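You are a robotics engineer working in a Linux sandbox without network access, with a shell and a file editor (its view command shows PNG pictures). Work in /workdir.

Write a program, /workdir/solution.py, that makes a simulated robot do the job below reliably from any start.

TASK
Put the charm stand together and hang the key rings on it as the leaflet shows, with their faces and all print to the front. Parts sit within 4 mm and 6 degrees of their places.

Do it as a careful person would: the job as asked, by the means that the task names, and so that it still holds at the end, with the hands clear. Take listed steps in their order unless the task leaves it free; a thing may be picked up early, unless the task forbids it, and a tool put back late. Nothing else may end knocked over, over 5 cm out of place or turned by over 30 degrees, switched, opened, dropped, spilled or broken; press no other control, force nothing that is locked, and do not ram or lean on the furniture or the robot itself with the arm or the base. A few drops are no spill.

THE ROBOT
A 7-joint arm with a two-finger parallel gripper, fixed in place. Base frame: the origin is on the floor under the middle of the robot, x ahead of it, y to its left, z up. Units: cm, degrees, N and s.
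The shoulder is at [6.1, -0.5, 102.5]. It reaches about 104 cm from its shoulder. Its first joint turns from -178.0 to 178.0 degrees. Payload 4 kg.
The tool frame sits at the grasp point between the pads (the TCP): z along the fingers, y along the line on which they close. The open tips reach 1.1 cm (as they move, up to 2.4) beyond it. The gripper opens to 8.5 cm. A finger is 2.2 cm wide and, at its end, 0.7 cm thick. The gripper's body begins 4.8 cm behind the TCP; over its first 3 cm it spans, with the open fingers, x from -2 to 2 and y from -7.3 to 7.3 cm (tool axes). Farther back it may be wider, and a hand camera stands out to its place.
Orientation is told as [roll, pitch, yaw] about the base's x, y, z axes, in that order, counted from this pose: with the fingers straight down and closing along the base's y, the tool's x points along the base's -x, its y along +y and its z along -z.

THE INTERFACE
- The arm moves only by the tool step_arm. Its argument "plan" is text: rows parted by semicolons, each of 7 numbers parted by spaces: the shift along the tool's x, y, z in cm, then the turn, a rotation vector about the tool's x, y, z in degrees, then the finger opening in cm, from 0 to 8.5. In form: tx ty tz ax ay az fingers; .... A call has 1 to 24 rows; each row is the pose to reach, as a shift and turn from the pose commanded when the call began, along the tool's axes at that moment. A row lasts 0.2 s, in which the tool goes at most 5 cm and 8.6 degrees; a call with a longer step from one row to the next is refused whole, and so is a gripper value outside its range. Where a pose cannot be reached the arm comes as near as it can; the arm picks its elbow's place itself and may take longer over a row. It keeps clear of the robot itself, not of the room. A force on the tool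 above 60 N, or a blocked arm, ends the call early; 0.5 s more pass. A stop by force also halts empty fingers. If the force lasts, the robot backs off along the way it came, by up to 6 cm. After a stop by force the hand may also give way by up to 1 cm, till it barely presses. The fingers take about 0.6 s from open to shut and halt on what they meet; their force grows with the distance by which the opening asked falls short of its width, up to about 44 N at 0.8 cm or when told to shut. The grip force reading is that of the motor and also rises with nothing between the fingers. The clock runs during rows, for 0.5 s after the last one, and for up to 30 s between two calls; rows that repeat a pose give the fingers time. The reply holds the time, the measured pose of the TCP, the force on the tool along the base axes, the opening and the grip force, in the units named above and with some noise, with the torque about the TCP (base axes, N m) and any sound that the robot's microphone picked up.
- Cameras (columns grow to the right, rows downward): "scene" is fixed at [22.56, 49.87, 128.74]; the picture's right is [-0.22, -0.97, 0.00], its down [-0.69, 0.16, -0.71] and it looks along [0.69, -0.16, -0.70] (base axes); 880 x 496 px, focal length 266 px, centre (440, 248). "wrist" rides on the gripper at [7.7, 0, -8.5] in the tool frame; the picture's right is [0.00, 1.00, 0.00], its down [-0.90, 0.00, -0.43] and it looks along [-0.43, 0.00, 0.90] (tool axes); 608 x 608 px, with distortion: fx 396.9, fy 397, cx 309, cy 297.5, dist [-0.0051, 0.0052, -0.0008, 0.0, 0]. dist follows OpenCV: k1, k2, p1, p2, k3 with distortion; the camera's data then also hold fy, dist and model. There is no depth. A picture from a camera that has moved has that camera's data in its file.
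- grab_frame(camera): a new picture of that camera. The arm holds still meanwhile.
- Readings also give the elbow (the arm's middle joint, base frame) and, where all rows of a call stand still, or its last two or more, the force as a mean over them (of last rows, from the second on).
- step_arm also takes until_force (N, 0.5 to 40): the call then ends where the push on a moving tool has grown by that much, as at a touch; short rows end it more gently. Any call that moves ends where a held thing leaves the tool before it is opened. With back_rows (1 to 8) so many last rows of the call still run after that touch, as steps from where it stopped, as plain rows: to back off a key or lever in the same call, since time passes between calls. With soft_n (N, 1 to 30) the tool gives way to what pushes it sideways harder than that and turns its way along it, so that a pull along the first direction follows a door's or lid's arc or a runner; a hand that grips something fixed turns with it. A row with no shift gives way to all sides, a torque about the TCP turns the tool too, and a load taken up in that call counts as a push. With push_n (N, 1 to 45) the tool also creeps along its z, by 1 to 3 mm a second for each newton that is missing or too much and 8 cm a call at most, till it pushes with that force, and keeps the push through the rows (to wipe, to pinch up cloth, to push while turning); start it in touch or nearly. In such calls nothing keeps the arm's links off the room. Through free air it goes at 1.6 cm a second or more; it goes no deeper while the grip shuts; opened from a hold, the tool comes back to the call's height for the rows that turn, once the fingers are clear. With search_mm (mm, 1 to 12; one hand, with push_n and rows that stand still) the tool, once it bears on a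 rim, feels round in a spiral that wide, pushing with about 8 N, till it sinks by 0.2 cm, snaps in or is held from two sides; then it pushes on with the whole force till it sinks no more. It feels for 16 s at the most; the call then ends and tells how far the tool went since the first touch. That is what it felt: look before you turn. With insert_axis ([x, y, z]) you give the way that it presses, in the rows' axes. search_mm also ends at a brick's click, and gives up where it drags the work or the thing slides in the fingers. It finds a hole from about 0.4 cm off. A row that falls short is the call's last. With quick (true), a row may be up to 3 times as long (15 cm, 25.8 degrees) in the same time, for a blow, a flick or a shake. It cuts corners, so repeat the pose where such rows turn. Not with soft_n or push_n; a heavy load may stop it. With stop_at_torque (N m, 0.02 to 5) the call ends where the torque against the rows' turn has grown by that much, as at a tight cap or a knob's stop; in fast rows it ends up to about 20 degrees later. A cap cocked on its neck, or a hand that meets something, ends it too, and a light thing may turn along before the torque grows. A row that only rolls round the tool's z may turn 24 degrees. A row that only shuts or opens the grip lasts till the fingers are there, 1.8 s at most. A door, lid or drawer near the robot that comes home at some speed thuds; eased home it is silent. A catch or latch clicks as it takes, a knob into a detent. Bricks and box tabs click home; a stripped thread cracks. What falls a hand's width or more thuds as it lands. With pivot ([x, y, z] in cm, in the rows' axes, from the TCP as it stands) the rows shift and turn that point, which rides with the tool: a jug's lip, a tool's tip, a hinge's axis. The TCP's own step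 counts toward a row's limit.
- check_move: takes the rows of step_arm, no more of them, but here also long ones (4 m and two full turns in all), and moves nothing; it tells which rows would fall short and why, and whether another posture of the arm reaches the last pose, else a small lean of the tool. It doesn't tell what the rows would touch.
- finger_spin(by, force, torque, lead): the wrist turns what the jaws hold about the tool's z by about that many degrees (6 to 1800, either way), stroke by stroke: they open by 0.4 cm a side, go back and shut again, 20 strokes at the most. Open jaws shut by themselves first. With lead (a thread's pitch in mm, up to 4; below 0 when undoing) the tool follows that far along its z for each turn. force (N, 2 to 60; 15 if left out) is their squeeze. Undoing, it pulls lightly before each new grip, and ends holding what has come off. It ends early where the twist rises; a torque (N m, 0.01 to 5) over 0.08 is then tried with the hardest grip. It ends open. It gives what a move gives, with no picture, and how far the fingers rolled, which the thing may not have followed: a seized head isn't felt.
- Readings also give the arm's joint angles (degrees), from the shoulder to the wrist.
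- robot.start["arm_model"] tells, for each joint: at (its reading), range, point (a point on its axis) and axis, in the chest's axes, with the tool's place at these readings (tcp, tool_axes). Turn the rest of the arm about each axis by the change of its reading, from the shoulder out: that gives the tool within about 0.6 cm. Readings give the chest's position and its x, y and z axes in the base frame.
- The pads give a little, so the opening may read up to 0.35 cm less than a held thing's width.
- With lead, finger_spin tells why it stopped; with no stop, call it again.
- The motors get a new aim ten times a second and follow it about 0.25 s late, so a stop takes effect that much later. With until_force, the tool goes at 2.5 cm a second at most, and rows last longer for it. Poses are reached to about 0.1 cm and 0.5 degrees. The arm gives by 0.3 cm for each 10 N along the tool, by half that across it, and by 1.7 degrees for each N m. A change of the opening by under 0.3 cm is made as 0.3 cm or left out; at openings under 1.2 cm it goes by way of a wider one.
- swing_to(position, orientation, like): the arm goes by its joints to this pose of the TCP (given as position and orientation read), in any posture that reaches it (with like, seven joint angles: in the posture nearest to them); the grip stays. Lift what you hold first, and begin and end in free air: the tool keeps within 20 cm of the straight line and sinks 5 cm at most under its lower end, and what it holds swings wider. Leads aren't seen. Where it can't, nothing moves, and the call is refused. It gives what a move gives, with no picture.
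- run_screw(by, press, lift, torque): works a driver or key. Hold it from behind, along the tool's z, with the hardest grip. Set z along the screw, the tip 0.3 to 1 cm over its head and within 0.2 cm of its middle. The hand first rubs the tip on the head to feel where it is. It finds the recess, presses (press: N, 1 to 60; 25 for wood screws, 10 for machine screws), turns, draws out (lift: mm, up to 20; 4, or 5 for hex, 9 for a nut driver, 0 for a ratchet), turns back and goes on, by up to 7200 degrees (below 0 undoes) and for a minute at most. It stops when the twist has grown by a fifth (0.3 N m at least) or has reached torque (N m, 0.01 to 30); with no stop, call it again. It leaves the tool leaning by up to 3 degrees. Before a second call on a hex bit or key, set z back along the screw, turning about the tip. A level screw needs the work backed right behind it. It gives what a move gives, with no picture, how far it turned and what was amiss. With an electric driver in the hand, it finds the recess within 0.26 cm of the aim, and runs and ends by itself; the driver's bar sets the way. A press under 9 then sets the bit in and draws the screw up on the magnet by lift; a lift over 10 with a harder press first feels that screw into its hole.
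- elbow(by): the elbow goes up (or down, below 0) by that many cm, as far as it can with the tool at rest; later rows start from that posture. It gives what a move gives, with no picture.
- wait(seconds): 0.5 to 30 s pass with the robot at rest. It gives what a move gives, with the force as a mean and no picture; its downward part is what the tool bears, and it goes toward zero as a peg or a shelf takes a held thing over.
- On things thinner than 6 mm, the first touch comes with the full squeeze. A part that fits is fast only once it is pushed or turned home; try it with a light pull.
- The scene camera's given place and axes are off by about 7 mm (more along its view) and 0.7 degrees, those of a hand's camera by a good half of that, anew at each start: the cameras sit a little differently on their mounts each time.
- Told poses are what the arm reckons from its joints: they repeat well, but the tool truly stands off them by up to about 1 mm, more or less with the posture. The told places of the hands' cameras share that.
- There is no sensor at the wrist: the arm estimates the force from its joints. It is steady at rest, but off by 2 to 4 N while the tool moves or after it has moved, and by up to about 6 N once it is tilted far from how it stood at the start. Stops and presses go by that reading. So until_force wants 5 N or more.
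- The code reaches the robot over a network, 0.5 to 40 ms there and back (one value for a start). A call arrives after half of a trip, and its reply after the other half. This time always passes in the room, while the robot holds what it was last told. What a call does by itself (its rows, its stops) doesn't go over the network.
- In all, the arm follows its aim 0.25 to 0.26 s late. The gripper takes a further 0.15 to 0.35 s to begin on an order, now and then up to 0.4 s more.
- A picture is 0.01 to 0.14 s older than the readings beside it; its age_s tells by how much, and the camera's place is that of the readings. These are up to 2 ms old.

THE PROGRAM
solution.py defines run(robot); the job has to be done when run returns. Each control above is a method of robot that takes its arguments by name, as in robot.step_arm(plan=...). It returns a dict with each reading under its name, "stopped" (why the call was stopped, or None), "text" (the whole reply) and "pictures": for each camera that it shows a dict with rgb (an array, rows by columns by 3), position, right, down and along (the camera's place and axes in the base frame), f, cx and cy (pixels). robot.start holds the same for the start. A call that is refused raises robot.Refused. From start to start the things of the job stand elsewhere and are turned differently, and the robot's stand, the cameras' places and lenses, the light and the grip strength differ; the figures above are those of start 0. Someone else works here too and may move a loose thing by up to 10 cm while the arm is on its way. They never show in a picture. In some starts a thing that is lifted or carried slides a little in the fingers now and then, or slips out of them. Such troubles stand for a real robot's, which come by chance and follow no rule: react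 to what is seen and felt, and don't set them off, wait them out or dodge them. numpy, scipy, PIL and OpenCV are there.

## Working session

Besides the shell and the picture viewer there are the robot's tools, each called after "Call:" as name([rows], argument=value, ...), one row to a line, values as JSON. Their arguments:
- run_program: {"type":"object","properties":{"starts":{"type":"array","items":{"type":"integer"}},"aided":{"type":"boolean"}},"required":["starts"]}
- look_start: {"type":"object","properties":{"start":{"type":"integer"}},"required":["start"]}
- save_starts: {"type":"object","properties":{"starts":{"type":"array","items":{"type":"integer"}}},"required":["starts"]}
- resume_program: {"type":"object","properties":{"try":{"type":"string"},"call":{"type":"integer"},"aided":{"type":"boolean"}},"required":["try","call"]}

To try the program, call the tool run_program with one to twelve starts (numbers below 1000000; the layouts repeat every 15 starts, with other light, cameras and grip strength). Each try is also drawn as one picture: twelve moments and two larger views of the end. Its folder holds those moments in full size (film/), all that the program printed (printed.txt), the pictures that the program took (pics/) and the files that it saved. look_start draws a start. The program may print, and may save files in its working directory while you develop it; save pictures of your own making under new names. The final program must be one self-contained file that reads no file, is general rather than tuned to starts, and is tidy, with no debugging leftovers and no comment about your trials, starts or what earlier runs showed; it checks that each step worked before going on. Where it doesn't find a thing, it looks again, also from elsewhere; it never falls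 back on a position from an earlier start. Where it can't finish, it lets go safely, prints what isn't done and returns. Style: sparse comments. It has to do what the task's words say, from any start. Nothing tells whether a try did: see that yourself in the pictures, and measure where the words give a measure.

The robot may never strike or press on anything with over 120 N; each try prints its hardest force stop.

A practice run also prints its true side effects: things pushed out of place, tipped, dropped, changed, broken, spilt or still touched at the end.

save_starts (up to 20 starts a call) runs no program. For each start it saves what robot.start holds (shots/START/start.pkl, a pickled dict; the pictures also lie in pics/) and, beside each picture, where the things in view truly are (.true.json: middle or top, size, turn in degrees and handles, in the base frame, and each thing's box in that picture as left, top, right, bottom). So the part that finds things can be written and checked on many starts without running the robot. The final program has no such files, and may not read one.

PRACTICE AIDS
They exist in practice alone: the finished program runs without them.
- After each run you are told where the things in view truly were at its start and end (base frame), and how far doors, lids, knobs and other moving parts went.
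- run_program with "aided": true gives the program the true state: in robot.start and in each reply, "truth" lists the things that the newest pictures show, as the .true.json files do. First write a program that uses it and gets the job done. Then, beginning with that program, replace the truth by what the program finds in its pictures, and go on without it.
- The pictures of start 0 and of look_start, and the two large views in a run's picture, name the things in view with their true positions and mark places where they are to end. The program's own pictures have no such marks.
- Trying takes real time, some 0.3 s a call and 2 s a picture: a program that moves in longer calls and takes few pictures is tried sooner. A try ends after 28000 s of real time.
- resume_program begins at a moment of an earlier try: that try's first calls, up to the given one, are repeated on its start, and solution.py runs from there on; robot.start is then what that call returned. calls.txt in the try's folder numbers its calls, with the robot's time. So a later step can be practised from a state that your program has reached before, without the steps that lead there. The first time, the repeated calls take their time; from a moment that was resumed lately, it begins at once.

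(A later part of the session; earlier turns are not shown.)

```bash
cd /workdir; cat dev/src/c2_find.py dev/src/c3_fallen.py
```

```text
# ---------------------------------------------------------------- finding things

HUES = {'orange': (8, 32), 'yellow': (36, 62), 'green': (95, 158), 'teal': (158, 190), 'blue': (198, 235),
        'pink': (318, 353), 'red': (340, 368)}


def settle(views, shape, T, spread=(1, 1, 0.1, 0.01, 0.01, 4), reaches=(9, 6, 4, 2.5, 2.5), others=(), axes=None):
    """The frame near T in which the shape fits the pictures best, and that fit.

    `spread` counts along and about `axes`, by default the room's at T's origin."""
    axes = frame(T[:3, 3]) if axes is None else axes
    within = inv(axes) @ T
    fit = Fit(lambda x: [(v, shape, axes @ nudge(x) @ within, v.cam, others) for v in views], spread, reaches)
    return nudge(gap(np.eye(4), axes @ nudge(fit.x) @ within)), fit


def steps_grid(**spans):
    """All steps with these shifts (x, y, z) and turns (a, b, c)."""
    return np.array(list(itertools.product(*[spans.get(name, [0.0]) for name in 'xyzabc'])))


NUDGES = steps_grid(x=np.arange(-1.5, 1.6, 0.25), y=np.arange(-1.5, 1.6, 0.25), c=np.arange(-4, 4.1))


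def hunt(views, shape, T, spread, steps, others=(), axes=None, enough=1.0):
    """Like `settle`, but also from the most promising of the steps along and about the axes."""
    axes = frame(T[:3, 3]) if axes is None else axes
    found = [settle(views, shape, T, spread, (6, 4, 2.5, 2.5), others, axes)]
    if found[0][1].share >= enough:
        return found[0]
    moves = np.tile(np.eye(4), (len(steps), 1, 1))
    moves[:, :3, :3], moves[:, :3, 3] = Rotation.from_rotvec(steps[:, 3:], degrees=True).as_matrix(), steps[:, :3]
    moves = axes @ moves @ inv(axes)
    score = np.concatenate([sum(sweep(v, shape, T, part, others) for v in views)
                            for part in np.array_split(moves, len(moves) // 800 + 1)])
    for _ in range(min(10, len(steps))):
        k = score.argmax()
        score[norm((steps - steps[k]) / (0.25, 0.25, 0.25, 2, 2, 2)) < 1] = 0
        found.append(settle(views, shape, moves[k] @ T, spread, (6, 4, 2.5, 2.5), others, moves[k] @ axes))

    def worth(U, fit):
        toll = np.abs(gap(axes, U @ inv(T) @ axes)) @ (0.06, 0.06, 0.025, 0.006, 0.006, 0.006)
        return fit.snugness * (fit.seen > 0.4 * found[0][1].seen) - toll

    return max(found, key=lambda f: worth(*f))


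def tinted(view, colour, least=0.4):
    """Where the picture has that strong colour."""
    h, s, v = cv2.split(cv2.cvtColor(view.smooth / 255 / view.cast, cv2.COLOR_RGB2HSV))
    lo, hi = HUES[colour]
    return (((h - lo) % 360 <= hi - lo) & (s > least) & (v > 0.08)).astype(np.float32)


class Plan:
    """Level maps of what pictures show, as seen from above."""

    def __init__(self, views, middle=(56, 18), radius=64, cell=0.3):
        self.views, self.cell = views, cell
        self.size = cv2.getOptimalDFTSize(int(2 * radius / cell))
        self.corner = np.array(middle[:2]) - cell * self.size / 2
        self.grid = self.corner + cell * np.moveaxis(np.mgrid[:self.size, :self.size], 0, -1)
        self.spectra = {}

    def mean(self, z, layer):
        """The mean over the pictures of `layer(view, pixels)` at that height."""
        total, count = 0, 0
        for v in self.views:
            uv = v.project(np.dstack([self.grid, np.full(self.grid.shape[:2], z)]))
            seen = cv2.erode(v.open_at(uv).astype(np.uint8), np.ones((3, 3)))
            total, count = total + layer(v, uv) * seen, count + seen
        return total / np.maximum(count, 1)

    @staticmethod
    def grain(view, uv):
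        """Edges as complex numbers: twice their normal's angle, with a length from 0 to 1."""
        c = np.log(view.sample(uv) + 12)
        c = 2.5 * c - 1.5 * c.mean(2, keepdims=True)
        g = (cv2.Scharr(c, -1, 0, 1) + 1j * cv2.Scharr(c, -1, 1, 0)) / 32
        return (g * g).mean(2) / ((np.abs(g) ** 2).mean(2) + 0.06 ** 2)

    def spectrum(self, z):
        if z not in self.spectra:
            self.spectra[z] = fft.fft2(self.mean(z, self.grain).astype(np.complex64))
        return self.spectra[z]

    def peaks(self, score, count, apart=2.0):
        score, out = score.copy(), []
        for _ in range(count):
            i = np.unravel_index(score.argmax(), score.shape)
            out.append((score[i], self.grid[i]))
            cv2.circle(score, (int(i[1]), int(i[0])), int(apart / self.cell), -9, -1)
        return out

    def guesses(self, shape, rest, yaws, count, where=1.0):
        """Likely frames of a shape that stands as in `rest`, but shifted and turned, by its upper edges."""
        P, T = carry(rest, shape.P), shape.T @ rest[:3, :3].T
        top = (np.abs(T[:, 2]) < 0.1) & ~blocked(rest[:3, 3] + 1e4 * Z, P + 0.1 * Z, rest, shape.boxes, 0.02)
        P, T = P[top], T[top]
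        spot = (P[:, 0] - rest[0, 3] + 1j * (P[:, 1] - rest[1, 3])) / self.cell
        sense = -(T[:, 0] + 1j * T[:, 1]) ** 2
        weight = 1 - 0.5 * (sense * sense.mean().conj()).real
        levels = np.round(P[:, 2] / 0.3) * 0.3
        found = []
        for yaw in yaws:
            spin, total = np.exp(1j * np.radians(yaw)), 0
            for z in np.unique(levels):
                at, kernel = spot[levels == z] * spin, np.zeros((self.size, self.size), np.complex64)
                np.add.at(kernel, (np.rint(at.real).astype(int), np.rint(at.imag).astype(int)),
                          (weight * sense)[levels == z] * spin ** 2)
                total = total + self.spectrum(z) * fft.fft2(kernel).conj()
            score = fft.ifft2(total).real / weight.sum() * where
            found += [(s, frame((*xy, rest[2, 3]), turn(Z * yaw) @ rest[:3, :3])) for s, xy in self.peaks(score, 3)]
        kept = []
        for s, T in sorted(found, key=lambda f: -f[0]):
            if len(kept) < count and all(norm(gap(T, U)[:3]) > 2 or norm(gap(T, U)[3:]) > 12 for U in kept):
                kept.append(T)
        return kept


def best_fit(views, shape, guesses, least, others=()):
    """The frame that fits best among those near the guesses, or None."""
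    fits = [settle(views, shape, T, reaches=(6, 4, 2.5), others=others) for T in guesses]
    fits = [(fit.share, T) for T, fit in fits if fit.seen > 0.2 * len(shape.P) and fit.share > least]
    return settle(views, shape, max(fits, key=lambda f: f[0])[1], others=others)[0] if fits else None


def both_ways(frames):
    return [T @ frame(R=turn(Z * a)) for T in frames for a in (0, 180)]


def lens_shift(views, pads, lens):
    """The shift of the camera from `lens` (its frame on the tool) that puts the pads on their edges."""
    light = [cv2.GaussianBlur(np.log(v.smooth.mean(2) + 20), (0, 0), 1.5) for v in views]
    slope = np.mean([np.clip(np.stack(np.gradient(m)[::-1], -1), -0.08, 0.08) for m in light], 0)
    span = np.arange(-1.4, 1.41, 0.07)
    shifts = np.stack(np.meshgrid(span, span, 1.3 * span[::2]), -1).reshape(-1, 1, 3)
    view, Q = views[0], carry(inv(lens), pads.P)
    along = view.pixels(carry(inv(lens), pads.P + 0.05 * pads.T)) - view.pixels(Q)
    n = along[:, ::-1] * (-1, 1) / norm(along)[:, None]
    n *= -np.sign(((view.pixels(carry(inv(lens), pads.P + 0.05 * pads.D)) - view.pixels(Q)) * n).sum(1))[:, None]
    uv = view.pixels(Q - shifts).transpose(1, 0, 2)
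    score = np.concatenate([(view.sample(part, slope) * n[:, None]).sum(2) for part in np.array_split(uv, 4, 1)], 1)
    return shifts[sum(score[pads.edge == e].mean(0) for e in np.unique(pads.edge)).argmax(), 0]


def calibrate(views):
    """Finds how the camera truly sits from the base and the open finger pads.

    Gives the camera's frame within its told one and, unless the base isn't seen, within the true tool frame."""
    pads = pad_shape(views[0].width)
    lens = LENS @ nudge(np.mean([gap(LENS, inv(v.tool) @ v.told) for v in views], 0))

    def scene(base, x):
        T = base @ nudge([x[9], x[10], x[11], 0, 0, x[12]])
        return [item for v in views for item in ((v, pads, v.told @ inv(lens) @ frame(x[6:9]), v.told @ nudge(x), ()),
                                                 (v, BASE, T, v.told @ nudge(x), ()))]

    start = np.r_[lens_shift(views, pads, lens), np.zeros(10)]
    for v in views:
        v.remount(nudge(start))
    spread = [0.6] * 3 + [0.5] * 3 + [0.02] * 3 + [1, 1, 0.1, 2]
    fits = [Fit(lambda x: scene(T, x), spread, (10, 8, 6, 4, 2.5, 2), start)
            for T in both_ways(Plan(views).guesses(BASE, flat(0, 0, 0), range(0, 180, 2), 2))]
    fit = max(fits, key=lambda f: f.share)
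    if fit.share < 0.65:
        return np.eye(4), None
    for v in views:
        v.remount(nudge(fit.x))
    return nudge(fit.x), frame(-fit.x[6:9]) @ lens @ nudge(fit.x)


# ---------------------------------------------------------------- finding a part that has fallen

DIRECTIONS = np.array([heading(137.5 * i) * np.sqrt(1 - z * z) + Z * z for i, z in enumerate(np.arange(0.5, 48) / 48)])


def filling(shape, count=40):
    """Points inside a shape."""
    rng, bulk = np.random.default_rng(0), shape.boxes[:, 1].prod(1)
    boxes = shape.boxes[rng.choice(len(bulk), count, p=bulk / bulk.sum())]
    return boxes[:, 0] + boxes[:, 1] * rng.uniform(-0.8, 0.8, (count, 3))


def chroma(rgb):
    c = np.log(rgb + 12)
    return c - c.mean(-1, keepdims=True)


def tint_of(views, shape, T, others):
    """The colour of a part, whatever the shade."""
    P, colours = carry(T, filling(shape, 200)), []
    for view in views:
        uv = view.project(P)
        shown = view.open_at(uv) & ~np.any([blocked(view.eye, P, U, boxes) for U, boxes in others], 0)
        colours.append(chroma(view.sample(uv))[shown])
    return np.median(np.concatenate(colours), 0)


def likeness(view, tint, radius):
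    """How much more like that colour each pixel is than what lies round it, from 0 to 1."""
    like = np.exp(-(norm(chroma(view.smooth) - tint) / (0.06 + 0.25 * norm(tint))) ** 2).astype(np.float32)
    return np.maximum(like - cv2.blur(like, (int(50 * radius),) * 2), 0)


def strange_edges(view, things):
    """For each pixel, the distance to the nearest edge that isn't one of the things', and that edge's normal."""
    light = np.log(cv2.GaussianBlur(view.smooth, (0, 0), 0.8) + 20)
    gx, gy = cv2.Scharr(light, -1, 1, 0) / 32, cv2.Scharr(light, -1, 0, 1) / 32
    edges = cv2.Canny((gx * 1000).astype(np.int16), (gy * 1000).astype(np.int16), 15, 30, L2gradient=True) > 0
    angle = np.angle(((gx + 1j * gy) ** 2).sum(2)) / 2
    for thing, shape in [(t, shape) for t in things for shape in (t.shape, t.shape.flanks)]:
        _, uv, t, step, _ = in_sight(view, shape, thing.T, [(o.T, o.shape.boxes) for o in things if o is not thing])
        course = np.full(edges.shape, np.nan, np.float32)
        for p, d, length in zip(uv, t, step):
            ends = np.rint([p - d * length / 2, p + d * length / 2]).astype(int).tolist()
            cv2.line(course, *map(tuple, ends), float(np.arctan2(d[1], d[0])), 4)
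        edges &= ~(np.abs(np.cos(course - angle)) < 0.3)
    away, (i, j) = ndimage.distance_transform_edt(~edges, return_indices=True)
    return np.dstack([away, np.cos(angle[i, j]), np.sin(angle[i, j])])


def covered(view, things):
    """Where the picture shows one of the things."""
    mask = np.zeros(view.rgb.shape[:2], np.uint8)
    for thing in things:
        for Q in carry(inv(view.cam) @ thing.T, thing.shape.corners):
            if Q[:, 2].min() > 1:
                cv2.fillConvexPoly(mask, cv2.convexHull(np.rint(view.pixels(Q)).astype(np.int32)), 1)
    return mask > 0


class Heap:
    """A block of space over the table, with the signs of a part in it: edges in each direction, and its colour."""

    def __init__(self, views, shape, tint, middle, things):
        self.shape, self.inside, self.radius = shape, filling(shape, 50), shape.radius
        self.cell = cell = 0.25 + 0.013 * self.radius
        self.rim, self.wide, self.high = int(self.radius / cell) + 2, int((22 + self.radius) / cell), int(4 / cell)
        self.size = self.wide + 2 * self.rim
        self.levels = self.high + int(min(2 * self.radius, 13) / cell) + 2
        self.corner = np.r_[middle[:2] - cell * self.size / 2, TABLE]
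        self.above = np.mean([v.eye - middle for v in views], 0)
        grid = self.corner + cell * np.mgrid[:self.levels, :self.size, :self.size][[1, 2, 0]].reshape(3, -1).T
        signs = np.ones((len(DIRECTIONS) + 1, len(grid)), np.float32)
        for view in views:
            uv = view.project(grid)
            column, row = np.clip(np.rint(uv), 0, view.size - 1).astype(int).T
            away, nx, ny = strange_edges(view, things)[row, column].T
            plane = np.cross(grid - view.eye, np.c_[-ny, nx] @ view.cam[:3, :2].T)
            plane, hidden = (plane / norm(plane)[:, None]).astype(np.float32), ~view.open_at(uv)
            near = np.exp(-(away * norm(grid - view.eye) / view.f[0] / (1.3 * cell)) ** 2).astype(np.float32)
            for sign, direction in zip(signs, DIRECTIONS.astype(np.float32)):
                sign *= 0.2 + np.where(hidden, 0.3, near * np.exp(-(plane @ direction / 0.35) ** 2))
            like = np.minimum(likeness(view, tint, self.radius), 1 - 0.7 * covered(view, things))
            signs[-1] *= 0.2 + np.where(hidden, 0.3, like[row, column])
        signs **= 1 / len(views)
        signs[-1, distances([(t.T, t.shape.boxes) for t in things], grid + Z * 1e-3, 0) < -0.1] = -1
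        self.signs = (100 * signs).astype(np.int16).reshape(len(signs), self.levels, -1)
        lengths = np.bincount(shape.edge)[shape.edge]
        self.order = np.argsort(np.random.default_rng(0).exponential(size=len(lengths)) * lengths ** 0.4)[:200]
        self.shown = np.array([~blocked(100 * d, shape.P[self.order], np.eye(4), shape.boxes, -0.08)
                               for d in np.r_[DIRECTIONS, -DIRECTIONS]])
        self.outline = shape.outline - shape.middle

    def place(self, R):
        """How well the part fits where it fits best when turned like that, and its frame there."""
        shape, turned = self.shape, self.outline @ R[2]
        if np.ptp(turned) / self.cell > self.levels - self.high - 2:
            return 0, frame()
        i = self.order[self.shown[(np.r_[DIRECTIONS, -DIRECTIONS] @ (self.above @ R)).argmax()]][:70]
        kinds = np.r_[np.abs(shape.T[i] @ R.T @ DIRECTIONS.T).argmax(1), np.full(len(self.inside), -1)]
        P = (np.r_[shape.P[i], self.inside] - shape.middle) @ R.T - Z * turned.min()
        x, y, z = np.maximum(np.rint(P / self.cell) + (self.rim, self.rim, 0), 0).astype(int).T
        total = np.zeros((self.high, self.wide * self.size), np.int16)
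        for kind, level, at in zip(kinds.tolist(), z.tolist(), (x * self.size + y).tolist()):
            total += self.signs[kind, level:level + self.high, at:at + total.shape[1]]
        total = total.reshape(self.high, self.wide, -1)[..., :self.wide]
        z, x, y = np.unravel_index(total.argmax(), total.shape)
        p = self.corner + self.cell * np.array([x + self.rim, y + self.rim, z]) - Z * turned.min()
        return total[z, x, y] / len(kinds), frame(p, R) @ frame(-shape.middle)

    def guesses(self, count):
        """Likely frames of the part; attitudes in which it lies low are tried the most."""
        rng = np.random.default_rng(0)
        turns = Rotation.from_quat(rng.normal(size=(60000, 4))).as_matrix()
        height = -(turns[:, 2] @ self.outline[ConvexHull(self.outline).vertices].T).min(1)
        odds = np.exp(-(height - height.min()) / 1.2) + 0.01
        turns = turns[rng.choice(len(turns), int(400 * self.radius) + 1000, False, odds / odds.sum())]
        extent, found = np.ptp(self.outline, axis=0), []
        play = 100 / (extent.sum() - extent)
        for kept, scale in ((40, 1.2), (25, 0.8), (count, 0.5), (count, 0)):
            ranked, found = sorted(found + [self.place(R) for R in turns], key=lambda f: -f[0]), []
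            for score, T in ranked[:1500]:
                if len(found) < kept and all(norm(misfit(self.shape, U, T) / np.r_[1, 1, 1, 2 * play]) > 1 for _, U in found):
                    found.append((score, T))
            turns = [T[:3, :3] @ turn(rng.normal(size=3) * play * scale) for _, T in found for _ in range(30)]
        return [T for _, T in found]


def print_on(view, shape, T, side, others):
    """How plainly that side of a flat part (-1 is its front) bears print, and how far up its colour lies.

    Both are 0 where the picture doesn't tell."""
    centre, half = shape.boxes[shape.boxes[:, 1].prod(1).argmax()]
    x, z = np.meshgrid(*[np.arange(-0.7 * h, 0.7 * h, 0.1) for h in half[::2]])
    P = carry(T, centre + np.dstack([x, 0 * x + side * half[1], z]))
    uv, eye = view.project(P), carry(inv(T), view.eye) - centre
    shown = view.open_at(uv) & ~np.any([blocked(view.eye, P.reshape(-1, 3), *o, 0.2) for o in others], 0).reshape(x.shape)
    if side * eye[1] < 0.3 * norm(eye) or shown.mean() < 0.5:
        return np.zeros(2)
    ink, tint = np.log(view.sample(uv) + 20).mean(2) * (1 if shape is HEADER else -1), chroma(view.sample(uv))
    marks = np.percentile(cv2.morphologyEx(ink, cv2.MORPH_TOPHAT, np.ones((7, 7)))[shown], 98)
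    odd = norm(tint - np.median(tint[shown], 0)) * shown
    return np.array([np.clip(marks - 0.18, -0.1, 0.1), (odd * z).mean() / half[2]])


def right_way_round(views, shape, T, others, hint):
    """Of the frames in which a flat part's outline is the same, the one that agrees with its print or pegs."""
    if shape in (PANEL, DISH):
        return T
    flips = (0 * Z, Z) if shape in (CAT, BEAR) else (0 * Z, Z, X, Y)
    frames = [T @ frame(Z * shape.middle, turn(180 * axis)) @ frame(-Z * shape.middle) for axis in flips]

    def agreement(U):
        details = {RAIL: (RAIL, RAIL_PEGS), HEADER: (HEADER,)}.get(shape, ())
        edges = [find_edges(v, detail, U, 2.5, others) for v in views for detail in details]
        front, back = (sum(print_on(v, shape, U, side, others) for v in views) * (shape is not RAIL) for side in (-1, 1))
        print('  flip', round(sum((seen - 0.8 * due).sum() for *_, seen, due in edges)), round(front[0] - back[0], 2))
        return (sum((seen - 0.8 * due).sum() for *_, seen, due in edges) / 100
                + front[0] - back[0] + front[1] * (shape is TAG) - 1e-4 * norm(gap(hint, U)[3:]))

    return max(frames, key=agreement)


def find_fallen(views, shape, tint, middle, things, hints):
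    """The frame of a part that lies somewhere about `middle`, perhaps as in one of the hints; or None."""
    others = [(t.T, t.shape.boxes) for t in things]

    def rated(T, sunk):
        T, fit = settle(views, shape, T, (0.5, 0.5, 0.5, 8, 8, 8), others=others, axes=T @ frame(shape.middle))
        afloat = distances(others, carry(T, shape.outline), 0).min()
        toll = 0.1 * np.clip(max(afloat, -afloat - sunk) - 0.3, 0, 2) + (fit.seen < 0.4 * len(shape.P))
        return fit.snugness - toll, fit.share - toll, T

    found = [rated(hunt(views, shape, T, (0.4, 0.4, 0.4, 3, 3, 3), NUDGES, others, frame(carry(T, shape.middle)), 0.85)[0], 2)
             for T in hints]
    if max(share for _, share, _ in found) < 0.85:
        heap = Heap(views, shape, tint, middle, things)
        found += [rated(T, 0.3) for T in heap.guesses(16)]
        R = max(found, key=lambda f: f[0])[2][:3, :3]
        found += [rated(heap.place(R @ turn(X * roll))[1], 0.3) for roll in range(0, 360, 15)]
    _, share, T = max(found, key=lambda f: f[0])
    print('fallen', np.round(sorted(f[0] for f in found)[::-1][:5], 2), round(share, 2))
    if share > 0.66:
        return rated(right_way_round(views, shape, T, others, hints[0]), 2)[2]
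```

```bash
cd /workdir; cat dev/src/d_arm.py dev/src/e_world.py
```

```text
# ---------------------------------------------------------------- the arm

SHOULDER = np.array([6.0, 0.0, 102.5])
WRIST_BACK, UPPER_ARM, FOREARM = 31.0, 42.08, 31.43
REACH = (24.8, 72.0)
LENS = frame((7.7, 0, -8.45), np.array([[0, -0.9027, -0.4303], [1, 0, 0], [0, -0.4303, 0.9027]]))


def aim(p, azimuth, tilt):
    """Tool frame at p: fingers leaning by `tilt` from straight down towards `azimuth`, camera uppermost."""
    return frame(p, turn(Z * azimuth) @ turn(Y * (180 - tilt)) @ np.diag([-1.0, -1.0, 1.0]))


def aim_eye(eye, azimuth, tilt):
    T = aim((0, 0, 0), azimuth, tilt)
    return frame(eye - carry(T, LENS[:3, 3])) @ T


def bearing(p):
    return np.degrees(np.arctan2(p[1] - SHOULDER[1], p[0] - SHOULDER[0]))


def reach_margin(T):
    """By how much (cm) the arm, elbow up, can take that tool frame; below 0 if it can't."""
    wrist = T[:3, 3] - WRIST_BACK * T[:3, 2] - SHOULDER
    d = norm(wrist)
    way = wrist / d
    up = Z - way * way[2]
    a = np.arccos(np.clip((d * d + FOREARM ** 2 - UPPER_ARM ** 2) / (2 * d * FOREARM), -1, 1))
    bend = np.degrees(np.arccos(np.clip((way * np.cos(a) - up / norm(up) * np.sin(a)) @ T[:3, 2], -1, 1)))
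    return min(REACH[1] - d, d - REACH[0], (112 - bend) / 3)


def between(A, B, t):
    return A @ nudge(gap(A, B) * t)


class Chain:
    """The arm's joints, to foresee the postures that a path leads to."""

    def __init__(self, start):
        model = start['arm_model']
        chest = frame(start['chest position'], np.array(start['chest axes']).T)
        self.at, self.range = np.array(model['at']), np.array(model['range'])
        self.points, self.axes = carry(chest, model['point']), np.array(model['axis']) @ chest[:3, :3].T
        self.tool = chest @ frame(model['tcp'], np.array(model['tool_axes']).T)

    def pose(self, q):
        G, points, axes = np.eye(4), [], []
        for p, axis, angle in zip(self.points, self.axes, q - self.at):
            points.append(carry(G, p))
            axes.append(G[:3, :3] @ axis)
            R = turn(axis * angle)
            G = G @ frame(p - R @ p, R)
        return G @ self.tool, np.array(points), np.array(axes)

    def follow(self, q, poses):
        """Joint angles and points at each pose, as the joints move the least."""
        angles, joints = [], []
        for goal in poses:
            T, points, axes = self.pose(q)
            J = np.r_[np.cross(axes, T[:3, 3] - points).T / 100, axes.T]
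            error = np.r_[(goal[:3, 3] - T[:3, 3]) / 100, np.radians(turn_of(goal[:3, :3] @ T[:3, :3].T))]
            q = q + np.degrees(J.T @ np.linalg.solve(J @ J.T + 1e-4 * np.eye(6), error))
            angles.append(q)
            joints.append(points)
        return np.array(angles), np.array(joints)

    def postures(self, T):
        """Joint angles for T, with the elbow up or some way to either side and the wrist bent either way."""
        found = []
        for side in (0, 0.6, -0.6, 1, -1, 1.3, -1.3):
            q = np.array([bearing(T[:3, 3]) + 60 * side, 40 * abs(side), 70 * side, 95, -40 * side, 60, 10 * side])
            found.append(self.follow(q, [between(self.pose(q)[0], T, min(t, 1)) for t in np.arange(0.1, 1.4, 0.1)])[0][-1])
        return [wrap(q) for q in found] + [wrap(q * (1, 1, 1, 1, 1, -1, 1) + (0, 0, 0, 0, 180, 0, 180)) for q in found]


class Arm:
    """Moves and pictures. `T` is where the tool truly is by the camera's reckoning, `span` the width of its load."""

    def __init__(self, robot):
        self.robot, self.chain = robot, Chain(robot.start)
        self.parent, self.root, self.seat = None, self, np.eye(4)
        self.mount, self.lens, self.bias, self.cast = np.eye(4), None, np.eye(4), np.ones(3, np.float32)
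        self.note(robot.start)
        self.grip, self.span = min(self.width, 8.5), 0

    def note(self, reading):
        self.told = tool_frame(reading)
        self.aimed = self.told
        self.width = reading['width']
        self.force = np.array(reading['ft_force'], float)
        self.q, self.text = np.array(reading['joint angles'], float), reading['text']
        return reading

    @property
    def T(self):
        return self.told @ self.bias

    @property
    def slipped(self):
        return self.width < self.span - 0.5

    def plan(self, poses):
        return '; '.join(' '.join('%.3f' % v for v in (*gap(self.aimed @ self.bias, T), self.grip)) for T in poses)

    def reaches(self, poses):
        """Whether the arm, from its present posture, can go through these poses."""
        picks = np.unique(np.linspace(0, len(poses) - 1, 24).round().astype(int))
        try:
            return 'fall short' not in self.robot.check_move(plan=self.plan([poses[i] for i in picks]))['text']
        except self.robot.Refused:
            return False

    def rows(self, poses, free=True, **options):
        """Rows count from the pose last aimed at; in free air that reckoning is drawn towards the readings."""
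        reading = self.note(self.robot.step_arm(plan=self.plan(poses), **options))
        if self.slipped:
            raise Trouble('the load slipped out of the fingers')
        aimed = poses[-1] @ inv(self.bias)
        d = gap(aimed, self.told)
        if not (reading['stopped'] or 'push_n' in options or 'out of reach' in self.text):
            resting = free and len(poses) > 2 and np.allclose(poses[-1], poses[-3])
            self.aimed = between(aimed, self.told, resting * (0.3 if norm(d[:3]) < 0.15 and norm(d[3:]) < 0.55 else 0.9))
        return reading

    def trace(self, waypoints, step, angle):
        """Rows along the waypoints, starting and ending gently."""
        points = [self.aimed @ self.bias, *waypoints]
        gaps = [gap(A, B) for A, B in zip(points, points[1:])]
        ends = np.r_[0, np.cumsum([max(norm(d[:3]) / step, norm(d[3:]) / angle, 1e-6) for d in gaps])]
        pace = np.ones(1)
        while pace.sum() < ends[-1]:
            i = np.arange(len(pace) + 1)
            pace = np.minimum(1.0, 0.4 * (1 + np.minimum(i, i[::-1])))
        out = []
        for s in np.cumsum(pace) / pace.sum() * ends[-1]:
            k = min(np.searchsorted(ends, s, 'right'), len(gaps)) - 1
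            out.append(points[k] @ nudge(gaps[k] * (s - ends[k]) / (ends[k + 1] - ends[k])))
        return out

    def move(self, *waypoints, step=4.0, angle=7.0, rest=2, free=True, **options):
        """True if the move ran to its end."""
        poses = self.trace(waypoints, step, angle)
        poses += poses[-1:] * rest
        while poses:
            count = len(poses) if len(poses) <= 22 else min(22, len(poses) - 4)
            part, poses = poses[:count], poses[count:]
            d = gap(self.aimed @ self.bias, part[0])
            if norm(d[:3]) > 4.9 or norm(d[3:]) > 8.5:
                part.insert(0, part[0] @ nudge(gap(part[0], self.aimed @ self.bias) / 2))
            if self.rows(part, free, **options)['stopped'] or span([self.T, part[-1]])[-1] > 5:
                return False
        return True

    def fingers(self, opening):
        self.grip = opening
        self.rows([self.aimed @ self.bias] * 3, free=False)

    def repose(self, T, kind):
        """Swings to T in that kind of posture, if need be by way of a pose in which the wrist is straight."""
        azimuth = np.clip(bearing(T[:3, 3]), 0, 35)
        straight = aim(SHOULDER * (1, 1, 0) + 64 * heading(azimuth) + 123 * Z, azimuth, 66)
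        last = T, self.chain.postures(T)[kind]
        detour = [(straight, self.q), (straight, self.chain.postures(straight)[kind]), last]
        return self.swing(*last) and np.abs(self.q - last[1])[4:].max() < 90 or all(self.swing(*leg) for leg in detour)

    def swing(self, T, posture):
        """False if the arm finds no way there."""
        orientation = Rotation.from_matrix(T[:3, :3] @ DOWNWARD).as_euler('xyz', degrees=True).tolist()
        try:
            self.note(self.robot.swing_to(position=T[:3, 3].tolist(), orientation=orientation, like=posture.tolist()))
        except self.robot.Refused:
            return False
        return True

    def picture(self):
        view = View(self.robot.grab_frame(camera='wrist')['pictures']['wrist'], self.told, self.width, self.mount)
        view.cast = self.cast
        if self.lens is not None:
            view.tool = view.cam @ inv(self.lens)
            view.remount(self.mount)
            self.bias = inv(self.told) @ view.tool
        return view


# ---------------------------------------------------------------- the table and what is on it

def misfit(shape, A, B):
    """Shift of the shape's middle and its turn from frame A to frame B."""
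    d = gap(A @ frame(shape.middle), B @ frame(shape.middle))
    return d * (1, 1, 1, 1, 1, shape is not DISH)


class Thing:
    """A shape whose frame is kept relative to what carries it; `place` is where on the base it has been set.

    A part that is `lost` may lie as in one of the `hints`; `missed` lists the grasps that have failed on it."""

    def __init__(self, name, shape, local=None, parent=None, colour=None):
        self.name, self.shape, self.local, self.parent, self.colour = name, shape, local, parent, colour
        self.place, self.lost, self.fallen, self.tint = None, False, False, None
        self.hints, self.missed = [], []

    @property
    def hung(self):
        return self.shape in (CAT, BEAR) and self.place is not None

    @property
    def T(self):
        return self.local if self.parent is None else self.parent.T @ self.local

    @property
    def root(self):
        return self if self.parent is None else self.parent.root

    @property
    def known(self):
        return self.root.T is not None and not (self.lost and self.hints)

    @property
    def seat(self):
        """Its frame within its root's."""
        return np.eye(4) if self.parent is None else self.parent.seat @ self.local

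    def seated(self, slack=0.4):
        d = misfit(self.shape, self.place, self.local)
        return max(norm(d[:2]), d[2], norm(d[3:]) / 13) < slack

    def put(self, T, parent=None):
        self.parent, self.local = parent, T if parent is None else inv(parent.T) @ T


class World:
    def __init__(self):
        self.things = []

    def add(self, *args, **options):
        self.things.append(Thing(*args, **options))
        return self.things[-1]

    def family(self, root):
        return [t for t in self.things if t.root is root]

    def whole(self, root):
        """The shape of a thing with all that it carries and that can't swing."""
        return group([(t.shape, t.seat) for t in self.family(root) if not t.hung])

    def solids(self, without=()):
        return [(t.T, t.shape.boxes) for t in self.things if t not in without and t.known]


def distances(solids, P, r):
    """How far spheres are from the solids and the table, up to 4 cm."""
    least = np.minimum(P[..., 2] - r - TABLE, 4.0)
    for T, boxes in solids:
        lo, hi = (boxes[:, 0] - boxes[:, 1]).min(0), (boxes[:, 0] + boxes[:, 1]).max(0)
        near = norm(P - carry(T, (lo + hi) / 2)) - r - norm(hi - lo) / 2 < least
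        if near.any():
            least[near] = np.minimum(least[near], box_distance(P[near], T, boxes) - (r + 0 * least)[near])
    return least


def clearance(solids, balls, poses):
    """For each pose, the least distance of the spheres, given in the tool's frame."""
    return distances(solids, np.array([carry(T, balls[:, :3]) for T in poses]), balls[:, 3]).min(1)


def path_poses(waypoints, step=1.0):
    poses = [waypoints[0]]
    for A, B in zip(waypoints, waypoints[1:]):
        d = gap(A, B)
        count = int(np.ceil((norm(d[:3]) + 0.25 * norm(d[3:])) / step + 1e-6))
        poses += [A @ nudge(d * (i + 1) / count) for i in range(count)]
    return poses


def raised(T, z):
    """T lifted to that height, and drawn in if the arm's reach asks for it."""
    T = shift(z=max(0, z - T[2, 3])) @ T
    for _ in range(30):
        wrist = T[:3, 3] - WRIST_BACK * T[:3, 2] - SHOULDER
        if norm(wrist) < REACH[1]:
            break
        T = frame(-heading(bearing(wrist + SHOULDER))) @ T
    return T


def span(poses):
    """The way gone at each pose, a degree counting as a quarter of a centimetre."""
    steps = [gap(A, B) for A, B in zip(poses, poses[1:])]
    return np.cumsum([0] + [norm(d[:3]) + 0.25 * norm(d[3:]) for d in steps])


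def halfway(A, B):
    """A tool frame between two; a large turn goes by way of the camera's being uppermost."""
    if norm(gap(A, B)[3:]) < 110:
        return between(A, B, 0.5)
    p = (A[:3, 3] + B[:3, 3]) / 2
    x, y, z = A[:3, 2] + B[:3, 2] + 0.5 * heading(bearing(p))
    return aim(p, np.degrees(np.arctan2(y, x)), np.degrees(np.arctan2(np.hypot(x, y), -z)))


def route(solids, balls, start, goal, margin=2.5):
    """Waypoints from start to goal that keep clear and within reach."""
    options = [[goal]]
    for out, back in itertools.product((0, 7), repeat=2):
        first, last = start @ shift(z=-out), goal @ shift(z=-back)
        for z in np.arange(min(first[2, 3], last[2, 3]), 124, 4):
            A, B = raised(first, z), raised(last, z)
            middle = halfway(A, B)
            outward = heading(bearing(middle[:3, 3]))
            options += [[first, A, frame(outward * d) @ middle, B, last, goal] for d in (0, -7, 7, -14)]
    ends = 0.8 * clearance(solids, balls, [start, goal]) - 0.05
    reach = min(0, reach_margin(start), reach_margin(goal)) - 0.3
    best = -np.inf, None
    for waypoints in sorted(options, key=lambda option: span([start, *option])[-1]):
        if min(map(reach_margin, path_poses([start, *waypoints], 6))) < reach:
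            continue
        poses = path_poses([start, *waypoints], 2)
        gone = span(poses)
        need = np.minimum(margin, np.minimum(ends[0] + 0.15 * gone, ends[1] + 0.15 * (gone[-1] - gone)))
        room = clearance(solids, balls, poses)
        if (room - need).min() >= 0:
            return waypoints
        if room.min() > min(0.5, *ends) - 0.3:
            best = max(best, (np.minimum(room - need, 0).min(), waypoints), key=lambda b: b[0])
    if best[1] is None:
        raise Trouble('there is no clear way for the arm')
    return best[1]
```

```bash
cd /workdir; cat dev/src/e2_ways.py dev/src/e3_drag.py
```

```text
# ---------------------------------------------------------------- ways to take and set a part

STANDOFF = 7.0
LOOSE = 1.5
FORK = 1.3
RING_PUSH = aim((0, -0.09, RING_Z + 0.7), 90, 60) @ shift(x=-1.05, z=-tip_reach(FORK))


def pinch(point, azimuth, tilt, width, inset):
    """Tool frame whose pads, at that opening, meet `point` at `inset` behind their tips."""
    return aim(point, azimuth, tilt) @ shift(z=inset - tip_reach(width))


def low_pinch(floor, azimuth, tilt, width, inset):
    """A pinch on the z axis whose lowest corner is at `floor`."""
    height = floor + inset * np.cos(np.radians(tilt)) + 0.95 * abs(np.sin(np.radians(tilt)))
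    return pinch(Z * height, azimuth, tilt, width, inset)


class Way:
    """A grasp, in the part's frame, and the part's frames on its way in, within that of the site where it is set.

    The hand comes from `standoff` and closes at `take`, which is askew to the grasp where room or reach is short.
    Where the part catches, it is rocked by the `sways`."""

    def __init__(self, grasp, width, play, path, cost, sways=(), take=None, standoff=None):
        self.grasp, self.width, self.opening, self.path, self.cost = grasp, width, width + play, path, cost
        self.sways, self.release = sways, width + (0.9 if len(sways) else 0.35)
        self.doubt = 1.15 if sways is BOARD_SWAYS else 0.35
        self.take = grasp if take is None else take
        self.standoff = self.take @ shift(z=-STANDOFF) if standoff is None else standoff

    def along(self, path, sways=(), cost=0):
        return Way(self.grasp, self.width, self.opening - self.width, path, self.cost + cost, sways, self.take)

    def taking(self, start):
        standoff, take = start @ self.standoff, start @ self.take
        return [standoff, between(standoff, take, 0.5), take, shift(z=3.5) @ take]

    def setting(self, site):
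        placed = [site @ T @ self.grasp for T in self.path]
        return placed + [placed[-1] @ shift(z=-STANDOFF)]

    def room_to_take(self, shape, start, solids):
        """The least of the room and the reach that are left; below 0 if the hand can't do it."""
        taking = self.taking(start)
        reach = min(map(reach_margin, taking))
        if reach < 0:
            return reach - 0.3
        wide, own = hand_balls(self.opening), box_distance(carry(self.grasp, BODY_BALLS[:, :3]), np.eye(4), shape.boxes)
        if (own - BODY_BALLS[:, 3]).min() < 0.3:
            return -1.0
        return min(1.5, reach, clearance(solids, wide[PAD_BALLS:], taking).min(),
                   clearance(solids, wide[:PAD_BALLS], taking).min() * 8 + 1)

    def room_to_set(self, site, solids):
        setting = self.setting(site)
        reach = min(map(reach_margin, setting))
        if reach < 0:
            return reach - 0.3
        return min(1.5, reach, clearance(solids, hand_balls(self.width + 0.4)[PAD_BALLS:], setting).min())

    def room_to_open(self, site, solids):
        return clearance(solids, hand_balls(self.opening)[:PAD_BALLS], self.setting(site)[-2:]).min() * 8 + 1

    def merit(self, room):
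        return room if room < 0 else room / (1 + self.cost)


def figure_eight(along, across, rounds):
    """Rockings of growing width."""
    phase = np.linspace(0, 2 * np.pi, 23)[:, None]
    return [width * (np.sin(phase) * along + np.sin(2 * phase) * across) for width in 0.17 * np.arange(1, rounds + 1)]


PANEL_SWAYS = figure_eight((1, 0, 0, 0, 0, 0), (0, 0.3, 0, 0, 0, 0), 2)
BOARD_SWAYS = figure_eight((1, 0, 0, 0, 0, 0), (0, 0, 0, 0, 0, 4), 6)
SMALL_SWAYS = figure_eight((0, 1, 0, 0, 0, 0), (0.7, 0, 0, 0, 0, 0), 3)


def from_above(grasp, seat, depth):
    hover = shift(z=depth + LOOSE) @ seat
    return [hover @ frame(-4 * grasp[:3, 2]), hover, shift(z=depth + 0.3) @ seat, seat]


def straight_down(seat):
    return [shift(z=z) @ seat for z in (5, 3.5, 1.3, 0)]


def heel_first(grasp, seat):
    """The tab's far corner dips into the slot and slides to its end; then the panel comes upright."""
    steps = [(-0.4, TAB + 0.3, 6), (-0.4, TAB - 0.45, 6), (0.12, TAB - 0.45, 6), (0.06, TAB - 0.55, 0)]
    tipped = [seat @ frame((0, 3.5 + y, z), turn(X * -tip)) @ shift(y=-3.5) for y, z, tip in steps]
    return from_above(grasp, seat, TAB)[:2] + tipped + [seat]


def onto_peg(seat, lean):
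    """The ring passes the peg's head on its axis, and then sinks onto it; it leans about where it will bear."""
    steps = [(-5.5, 0.2, HANG + 1.0), (-2.4, 0.2, HANG), (-0.45, 0.15, HANG), (-0.45, 0.05, 0.05)]
    bearing_z = RING_Z + RING_R
    return [seat @ frame((x, y, bearing_z + z), turn(X * lean)) @ shift(z=-bearing_z) for y, x, z in steps]


def edge_on(tilt):
    """A cost for grasps in which the camera sees little of a flat part's faces."""
    return max(0, 1 - abs(tilt - 37) / 19)


def ways(shape, seat):
    """Ways for a part that stands upright."""
    if shape is PANEL:
        for (tilt, height), askew in itertools.product(((50, 7.5), (60, 8.5), (40, 10.5)), range(-8, 9, 2)):
            grasp, cost = pinch((0, -3.0, height), 90, tilt, 2 * HALF, 1.3), abs(tilt - 50) / 40 + askew ** 2
            yield Way(grasp, 2 * HALF, 2.0, heel_first(grasp, seat), cost, PANEL_SWAYS, grasp @ frame(R=turn(X * askew)))
    elif shape in (RAIL, HEADER):
        floors = (1.35, 1.8) if shape is RAIL else (HEADER_TOP - 3.0, HEADER_TOP - 2.1)
        for azimuth, tilt, floor in itertools.product((0, 180), (10, 18, 26, 34, 42, 50), floors):
            grasp, cost = low_pinch(floor, azimuth, tilt, 2 * HALF, 1.0), abs(tilt - 28) / 40 + 3 * (floor > floors[0])
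            yield Way(grasp, 2 * HALF, 1.2, from_above(grasp, seat, LAP), cost, BOARD_SWAYS)
    elif shape is TAG:
        for tilt in (56, 50, 22, 40):
            grasp = low_pinch(2.1, 90, tilt, 5.0, 1.0)
            yield Way(grasp, 5.0, 1.4, from_above(grasp, seat, TAG_DEPTH), edge_on(tilt), SMALL_SWAYS)
    elif shape is DISH:
        for tilt, azimuth, spin in itertools.product((25, 35, 45, 55, 65), range(-75, 91, 15), range(30, 121, 15)):
            grasp = low_pinch(RECESS_DEPTH + 0.3, azimuth, tilt, 2 * DISH_R, 0.7)
            path = from_above(grasp, seat @ frame(R=turn(Z * (spin - azimuth))), RECESS_DEPTH)
            cost = abs(tilt - 33) / 40 + abs(spin - 80) / 100 + abs(azimuth - 10) / 300
            yield Way(grasp, 2 * DISH_R, 1.6, path, cost, SMALL_SWAYS)
    else:
        for tilt, hanging in itertools.product((56, 50, 45, 28, 24, 20, 17, 14, 11, 8), (42, 36, 30)):
            width, floor = (3.77, 1.3) if shape is CAT else (4.03, 1.4)
            grasp, lean = shift(y=-0.25) @ low_pinch(floor, 90, tilt, width, 0.6), max(0, hanging - tilt)
            yield Way(grasp, width, 1.0, onto_peg(seat, lean), lean / 30 + edge_on(tilt), standoff=shift(z=6) @ grasp)


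# ---------------------------------------------------------------- ways for a part that has fallen

def axes_of(y, z):
    return np.c_[np.cross(y, z), y, z]


def pinch_sites(shape):
    """Where the finger tips may go: the deepest point, the line of closing, the side they come from, and the width."""
    if shape is RAIL:
        yield (0, -1.8, PEG_Z), X, -Y, 5.8
    for side in (-1, 1):
        if shape is PANEL:
            yield from [((-side * HALF, 2.2, z), Y, side * X, 6.0) for z in (15.0, 18.0)]
        elif shape in (RAIL, HEADER):
            top = 2 * shape.middle[2]
            for x in (0, -5, 5, -9.5, 9.5) + (-2, 2) * (shape is HEADER):
                yield (x, -side * HALF, top / 2), Z, side * Y, top
                yield (x, 0, top / 2 + side * (top / 2 - 1.8)), Y, side * Z, 2 * HALF
            yield from [((side * 11.3, 0, z), Y, side * X, 2 * HALF) for z in ((1.6,) if shape is RAIL else (1.2, 3.9, 6.6))]
        elif shape is DISH:
            yield from [(Z * (0.8 if side > 0 else DISH_TOP), heading(a), side * Z, 2 * DISH_R) for a in range(0, 180, 30)]
        elif shape is TAG:
            yield (0, -side * 0.15, 2.7), X, side * Y, 5.0
        else:
            yield (0, -side * 0.39, 1.7), X, side * Y, 3.82


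def holds(shape):
    """Ways to take a part that lies anyhow. A board taken by its faces may roll as the fingers close."""
    for point, closing, side, width in pinch_sites(shape):
        site = frame(point, axes_of(closing, side))
        lever = abs(point[0]) if shape in (RAIL, HEADER) else 0.3 * point[2] if shape is PANEL else 0
        rolls = (0, -13, 13, -26, 26) if shape is RAIL and side[2] else (0,)
        for azimuth, lean, roll in itertools.product((0, 180), (-45, -30, -15, 0, 15, 25, 35, 45, 55), rolls):
            grasp = low_pinch(0.08, azimuth, lean, width, 0.7)
            take = site @ frame(0.9 * Z, turn(X * roll)) @ shift(z=-0.9) @ grasp
            play, cost = min(1.2 + abs(roll) / 40, 8.5 - width), abs(lean) / 60 + lever / 4 + (roll / 15) ** 2
            yield Way(site @ grasp, width, play, [], cost, take=take)


def ways_from_fallen(shape, seat):
    """Ways that take a part as it lies, straight to its seat."""
    for hold in holds(shape):
        grasp = hold.grasp
        from_front = grasp[1, 2] > 0 and grasp[2, 2] < 0 and grasp[2, 0] < 0
        if shape is PANEL and grasp[2, 2] <= 0:
            yield hold.along(heel_first(grasp, seat), PANEL_SWAYS)
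        elif shape in (RAIL, HEADER) and hold.width < 1 and grasp[2, 2] < -0.5 and abs(grasp[0, 3]) < 7:
            yield hold.along(from_above(grasp, seat, LAP), BOARD_SWAYS, 1)
        elif shape is TAG and from_front:
            yield hold.along(from_above(grasp, seat, TAG_DEPTH), SMALL_SWAYS)
        elif shape in (CAT, BEAR) and from_front:
            yield hold.along(onto_peg(seat, 0), cost=abs(grasp[1, 2] - 0.8))


def rests(shape):
    """Frames in which a part is let go so that it comes to lie better, and how it then lies; the best come first.

    Panels go on the base, rails and the header on top of the panels, small parts on the panels' holder."""
    if shape is PANEL:
        yield [(frame((9.5, 0, BASE_TOP + HALF), axes_of(side * Y, -X)),) * 2 for side in (-1, 1)]
    elif shape in (RAIL, HEADER):
        y, z = (1.0, 0.0) if shape is RAIL else (1.7, RAIL_TOP - LAP)
        middle = (-1.0, SLOT_Y + y, BASE_TOP - TAB + PANEL_TOP + HALF + z)
        for back, top in ((Z, -Y), (-Z, -Y), (-Z, Y), (Z, Y)):
            yield [(frame(middle, axes_of(back, top)) @ shift(z=-shape.middle[2]),) * 2]
    else:
        def tipped(spin, tilt, yaw):
            T = frame(R=turn(Z * yaw)) @ frame(2.5 * Y * (shape is not DISH), turn(X * tilt) @ turn(Z * spin))
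            return shift(z=PANEL_BLOCK_TOP - carry(T, shape.outline)[:, 2].min()) @ T

        if shape is DISH:
            yield [(tipped(spin, 0, 0),) * 2 for spin in range(0, 360, 30)]
            yield [(tipped(spin, -50, 0), tipped(spin, 0, 0)) for spin in range(0, 360, 30)]
        else:
            for spin, tilt in ((180, 90), (180, 60), (180, 35), (180, 22), (0, 90)):
                yield [(tipped(spin, tilt, yaw), tipped(spin, 90, yaw)) for yaw in (0, -30, 30)]


# ---------------------------------------------------------------- sliding the base round
# One finger goes into a slot, the other outside the base's end.

WALL, WALL_OPENING, WALL_DEPTH = 1.82, 2.5, 0.55
WALL_GRASPS = [pinch((end * (13.5 - WALL / 2), 2.5, BASE_TOP), azimuth, 10, WALL, WALL_DEPTH)
               for end in (-1, 1) for azimuth in (90, -90)]


class Slides:
    """The cheapest ways to slide the base to each place (yaw, x, y) of a grid round where it is."""

    def __init__(self, base, solids):
        self.solids, self.maps, self.middle = solids, {}, base[:2, 3]
        span = np.arange(-15.0, 15.1)
        self.places = np.stack(np.meshgrid(yaw_of(base) + np.arange(0, 360, 5), base[0, 3] + span, base[1, 3] + span,
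                                           indexing='ij'), -1)
        feet = [carry(T, boxes[:, 0] + boxes[:, 1] * (x, y, -1)) for T, boxes in [*solids, (base, BASE.boxes)]
                for x in (-1, 1) for y in (-1, 1)]
        self.fence = ConvexHull(np.concatenate(feet)[:, :2]).equations
        self.room = self.base_room(self.places)
        self.start = (0, len(span) // 2, len(span) // 2)
        self.least = min(0.7, self.room[self.start] - 0.05)
        toll = np.array([self.toll(self.places, grasp, self.room) for grasp in WALL_GRASPS])
        node = np.arange(toll.size).reshape(toll.shape)
        links = [(node, np.roll(node, 1, 1), 1.3)] + [(node, np.roll(node, k, 0), 0) for k in (1, 2)]
        links += [(node[:, :, 1:], node[:, :, :-1], 1), (node[..., 1:], node[..., :-1], 1),
                  (node[:, :, 1:, 1:], node[:, :, :-1, :-1], 1.4), (node[:, :, 1:, :-1], node[:, :, :-1, 1:], 1.4)]
        edges = []
        for a, b, length in links:
            both = toll.flat[a.ravel()] + toll.flat[b.ravel()]
            cost = both * length / 2 if length else both + 30
            edges.append(np.c_[a.ravel(), b.ravel(), cost][np.isfinite(cost)])
        a, b, cost = np.concatenate(edges).T
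        graph = sparse.csr_matrix((cost, (a.astype(int), b.astype(int))), (toll.size, toll.size))
        cost, self.before, _ = dijkstra(graph, False, node[(slice(None), *self.start)], True, min_only=True)
        self.costs = cost.reshape(toll.shape)

    @staticmethod
    def spot(places, p):
        """Where a point of the base comes to, as x + iy."""
        return places[..., 1] + 1j * places[..., 2] + np.exp(1j * np.radians(places[..., 0])) * (p[0] + 1j * p[1])

    def distance(self, places, p):
        level = round(p[2])
        if level not in self.maps:
            grid = self.middle + np.moveaxis(np.mgrid[-45:45:0.4, -45:45:0.4], 0, -1)
            P = np.dstack([grid, np.full(grid.shape[:2], TABLE + level)])
            self.maps[level] = np.min([box_distance(P, T, boxes) for T, boxes in self.solids], 0)
            if level <= 1:
                inside = -(grid @ self.fence[:, :2].T + self.fence[:, 2]).max(2)
                self.maps[level] = np.minimum(self.maps[level], inside + 4)
        at = (self.spot(places, p) - self.middle @ (1, 1j) + 45.2 + 45.2j) / 0.4
        return self.maps[level][at.real.astype(int).clip(0, 224), at.imag.astype(int).clip(0, 224)]

    def base_room(self, places):
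        rim = [(x, y, 1) for x in np.linspace(-13.5, 13.5, 19) for y in (-8.5, 8.5)]
        rim += [(x, y, 1) for x in (-13.5, 13.5) for y in np.linspace(-7, 7, 10)]
        return np.min([self.distance(places, p) for p in rim], 0)

    def toll(self, places, grasp, room):
        """The cost of a centimetre there with that grasp; infinite where it can't be."""
        balls = [(0, y, z, r) for z, side, r in ((0.5, 1.8, 1.2), (-3, 3.5, 1.8), (-6.5, 5, 2.1)) for y in (-side, side)]
        balls += [(0, 0, -z, 4) for z in (10, 14, 18, 22)] + [(8.2, 0, -9.6, 2), (-4.9, 0, -10, 2), (5.7, 0, -15, 5)]
        hand = np.min([self.distance(places, carry(grasp, b[:3])) - b[3] for b in balls], 0)
        wrist = self.spot(places, carry(grasp, -WRIST_BACK * Z)) - SHOULDER[:2] @ (1, 1j)
        facing = self.spot(places * (1, 0, 0), grasp[:3, 0])
        free = (room > self.least) & (hand > 0.6) & (np.abs(wrist) < REACH[1] - 1)
        free &= np.abs(np.angle(facing / wrist, deg=True)) < 140
        return np.where(free, 1 + (2 / np.maximum(np.minimum(room, hand), 0.4)) ** 2, np.inf)

    def goals(self, count):
        """Grid indices of places with the front half to the robot, from where the top can be reached."""
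        radial = self.spot(self.places, (0, 0)) - SHOULDER[:2] @ (1, 1j)
        skew = wrap(self.places[..., 0] + 90 - np.angle(radial, deg=True))
        top = self.spot(self.places, (-22, 6.6)) - SHOULDER[:2] @ (1, 1j)
        cost = 0.15 * self.costs.min(0) + ((skew - 38) / 6) ** 2 + np.maximum(np.abs(top) - 62, 0) ** 2
        cost += 8 * np.maximum(2.5 - self.room, 0) + np.maximum(58 - np.abs(radial), 0) ** 2
        for _ in range(count):
            best = np.unravel_index(cost.argmin(), cost.shape)
            if np.isfinite(cost[best]):
                yield best
                d = self.places - self.places[best]
                cost[np.hypot(norm(d[..., 1:]), wrap(d[..., 0]) / 3) < 3.5] = np.inf

    def frame(self, index):
        yaw, x, y = self.places[index]
        return flat(x, y, yaw)

    def legs(self, goal):
        """For each grasp on the way to the goal: that grasp and the base's frames."""
        nodes = [np.ravel_multi_index((self.costs[(slice(None), *goal)].argmin(), *goal), self.costs.shape)]
        while self.before[nodes[0]] >= 0:
            nodes.insert(0, self.before[nodes[0]])
        legs = []
        for mode, cells in itertools.groupby(zip(*np.unravel_index(nodes, self.costs.shape)), lambda cell: cell[0]):
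            path = np.array([self.places[cell[1:]] for cell in cells])
            path[:, 0] = np.unwrap(path[:, 0], period=360)
            for _ in range(3):
                path[1:-1] = (path[:-2] + 2 * path[1:-1] + path[2:]) / 4
            if len(path) > 1:
                legs.append((WALL_GRASPS[mode], [flat(x, y, yaw) for yaw, x, y in path]))
        return legs
```

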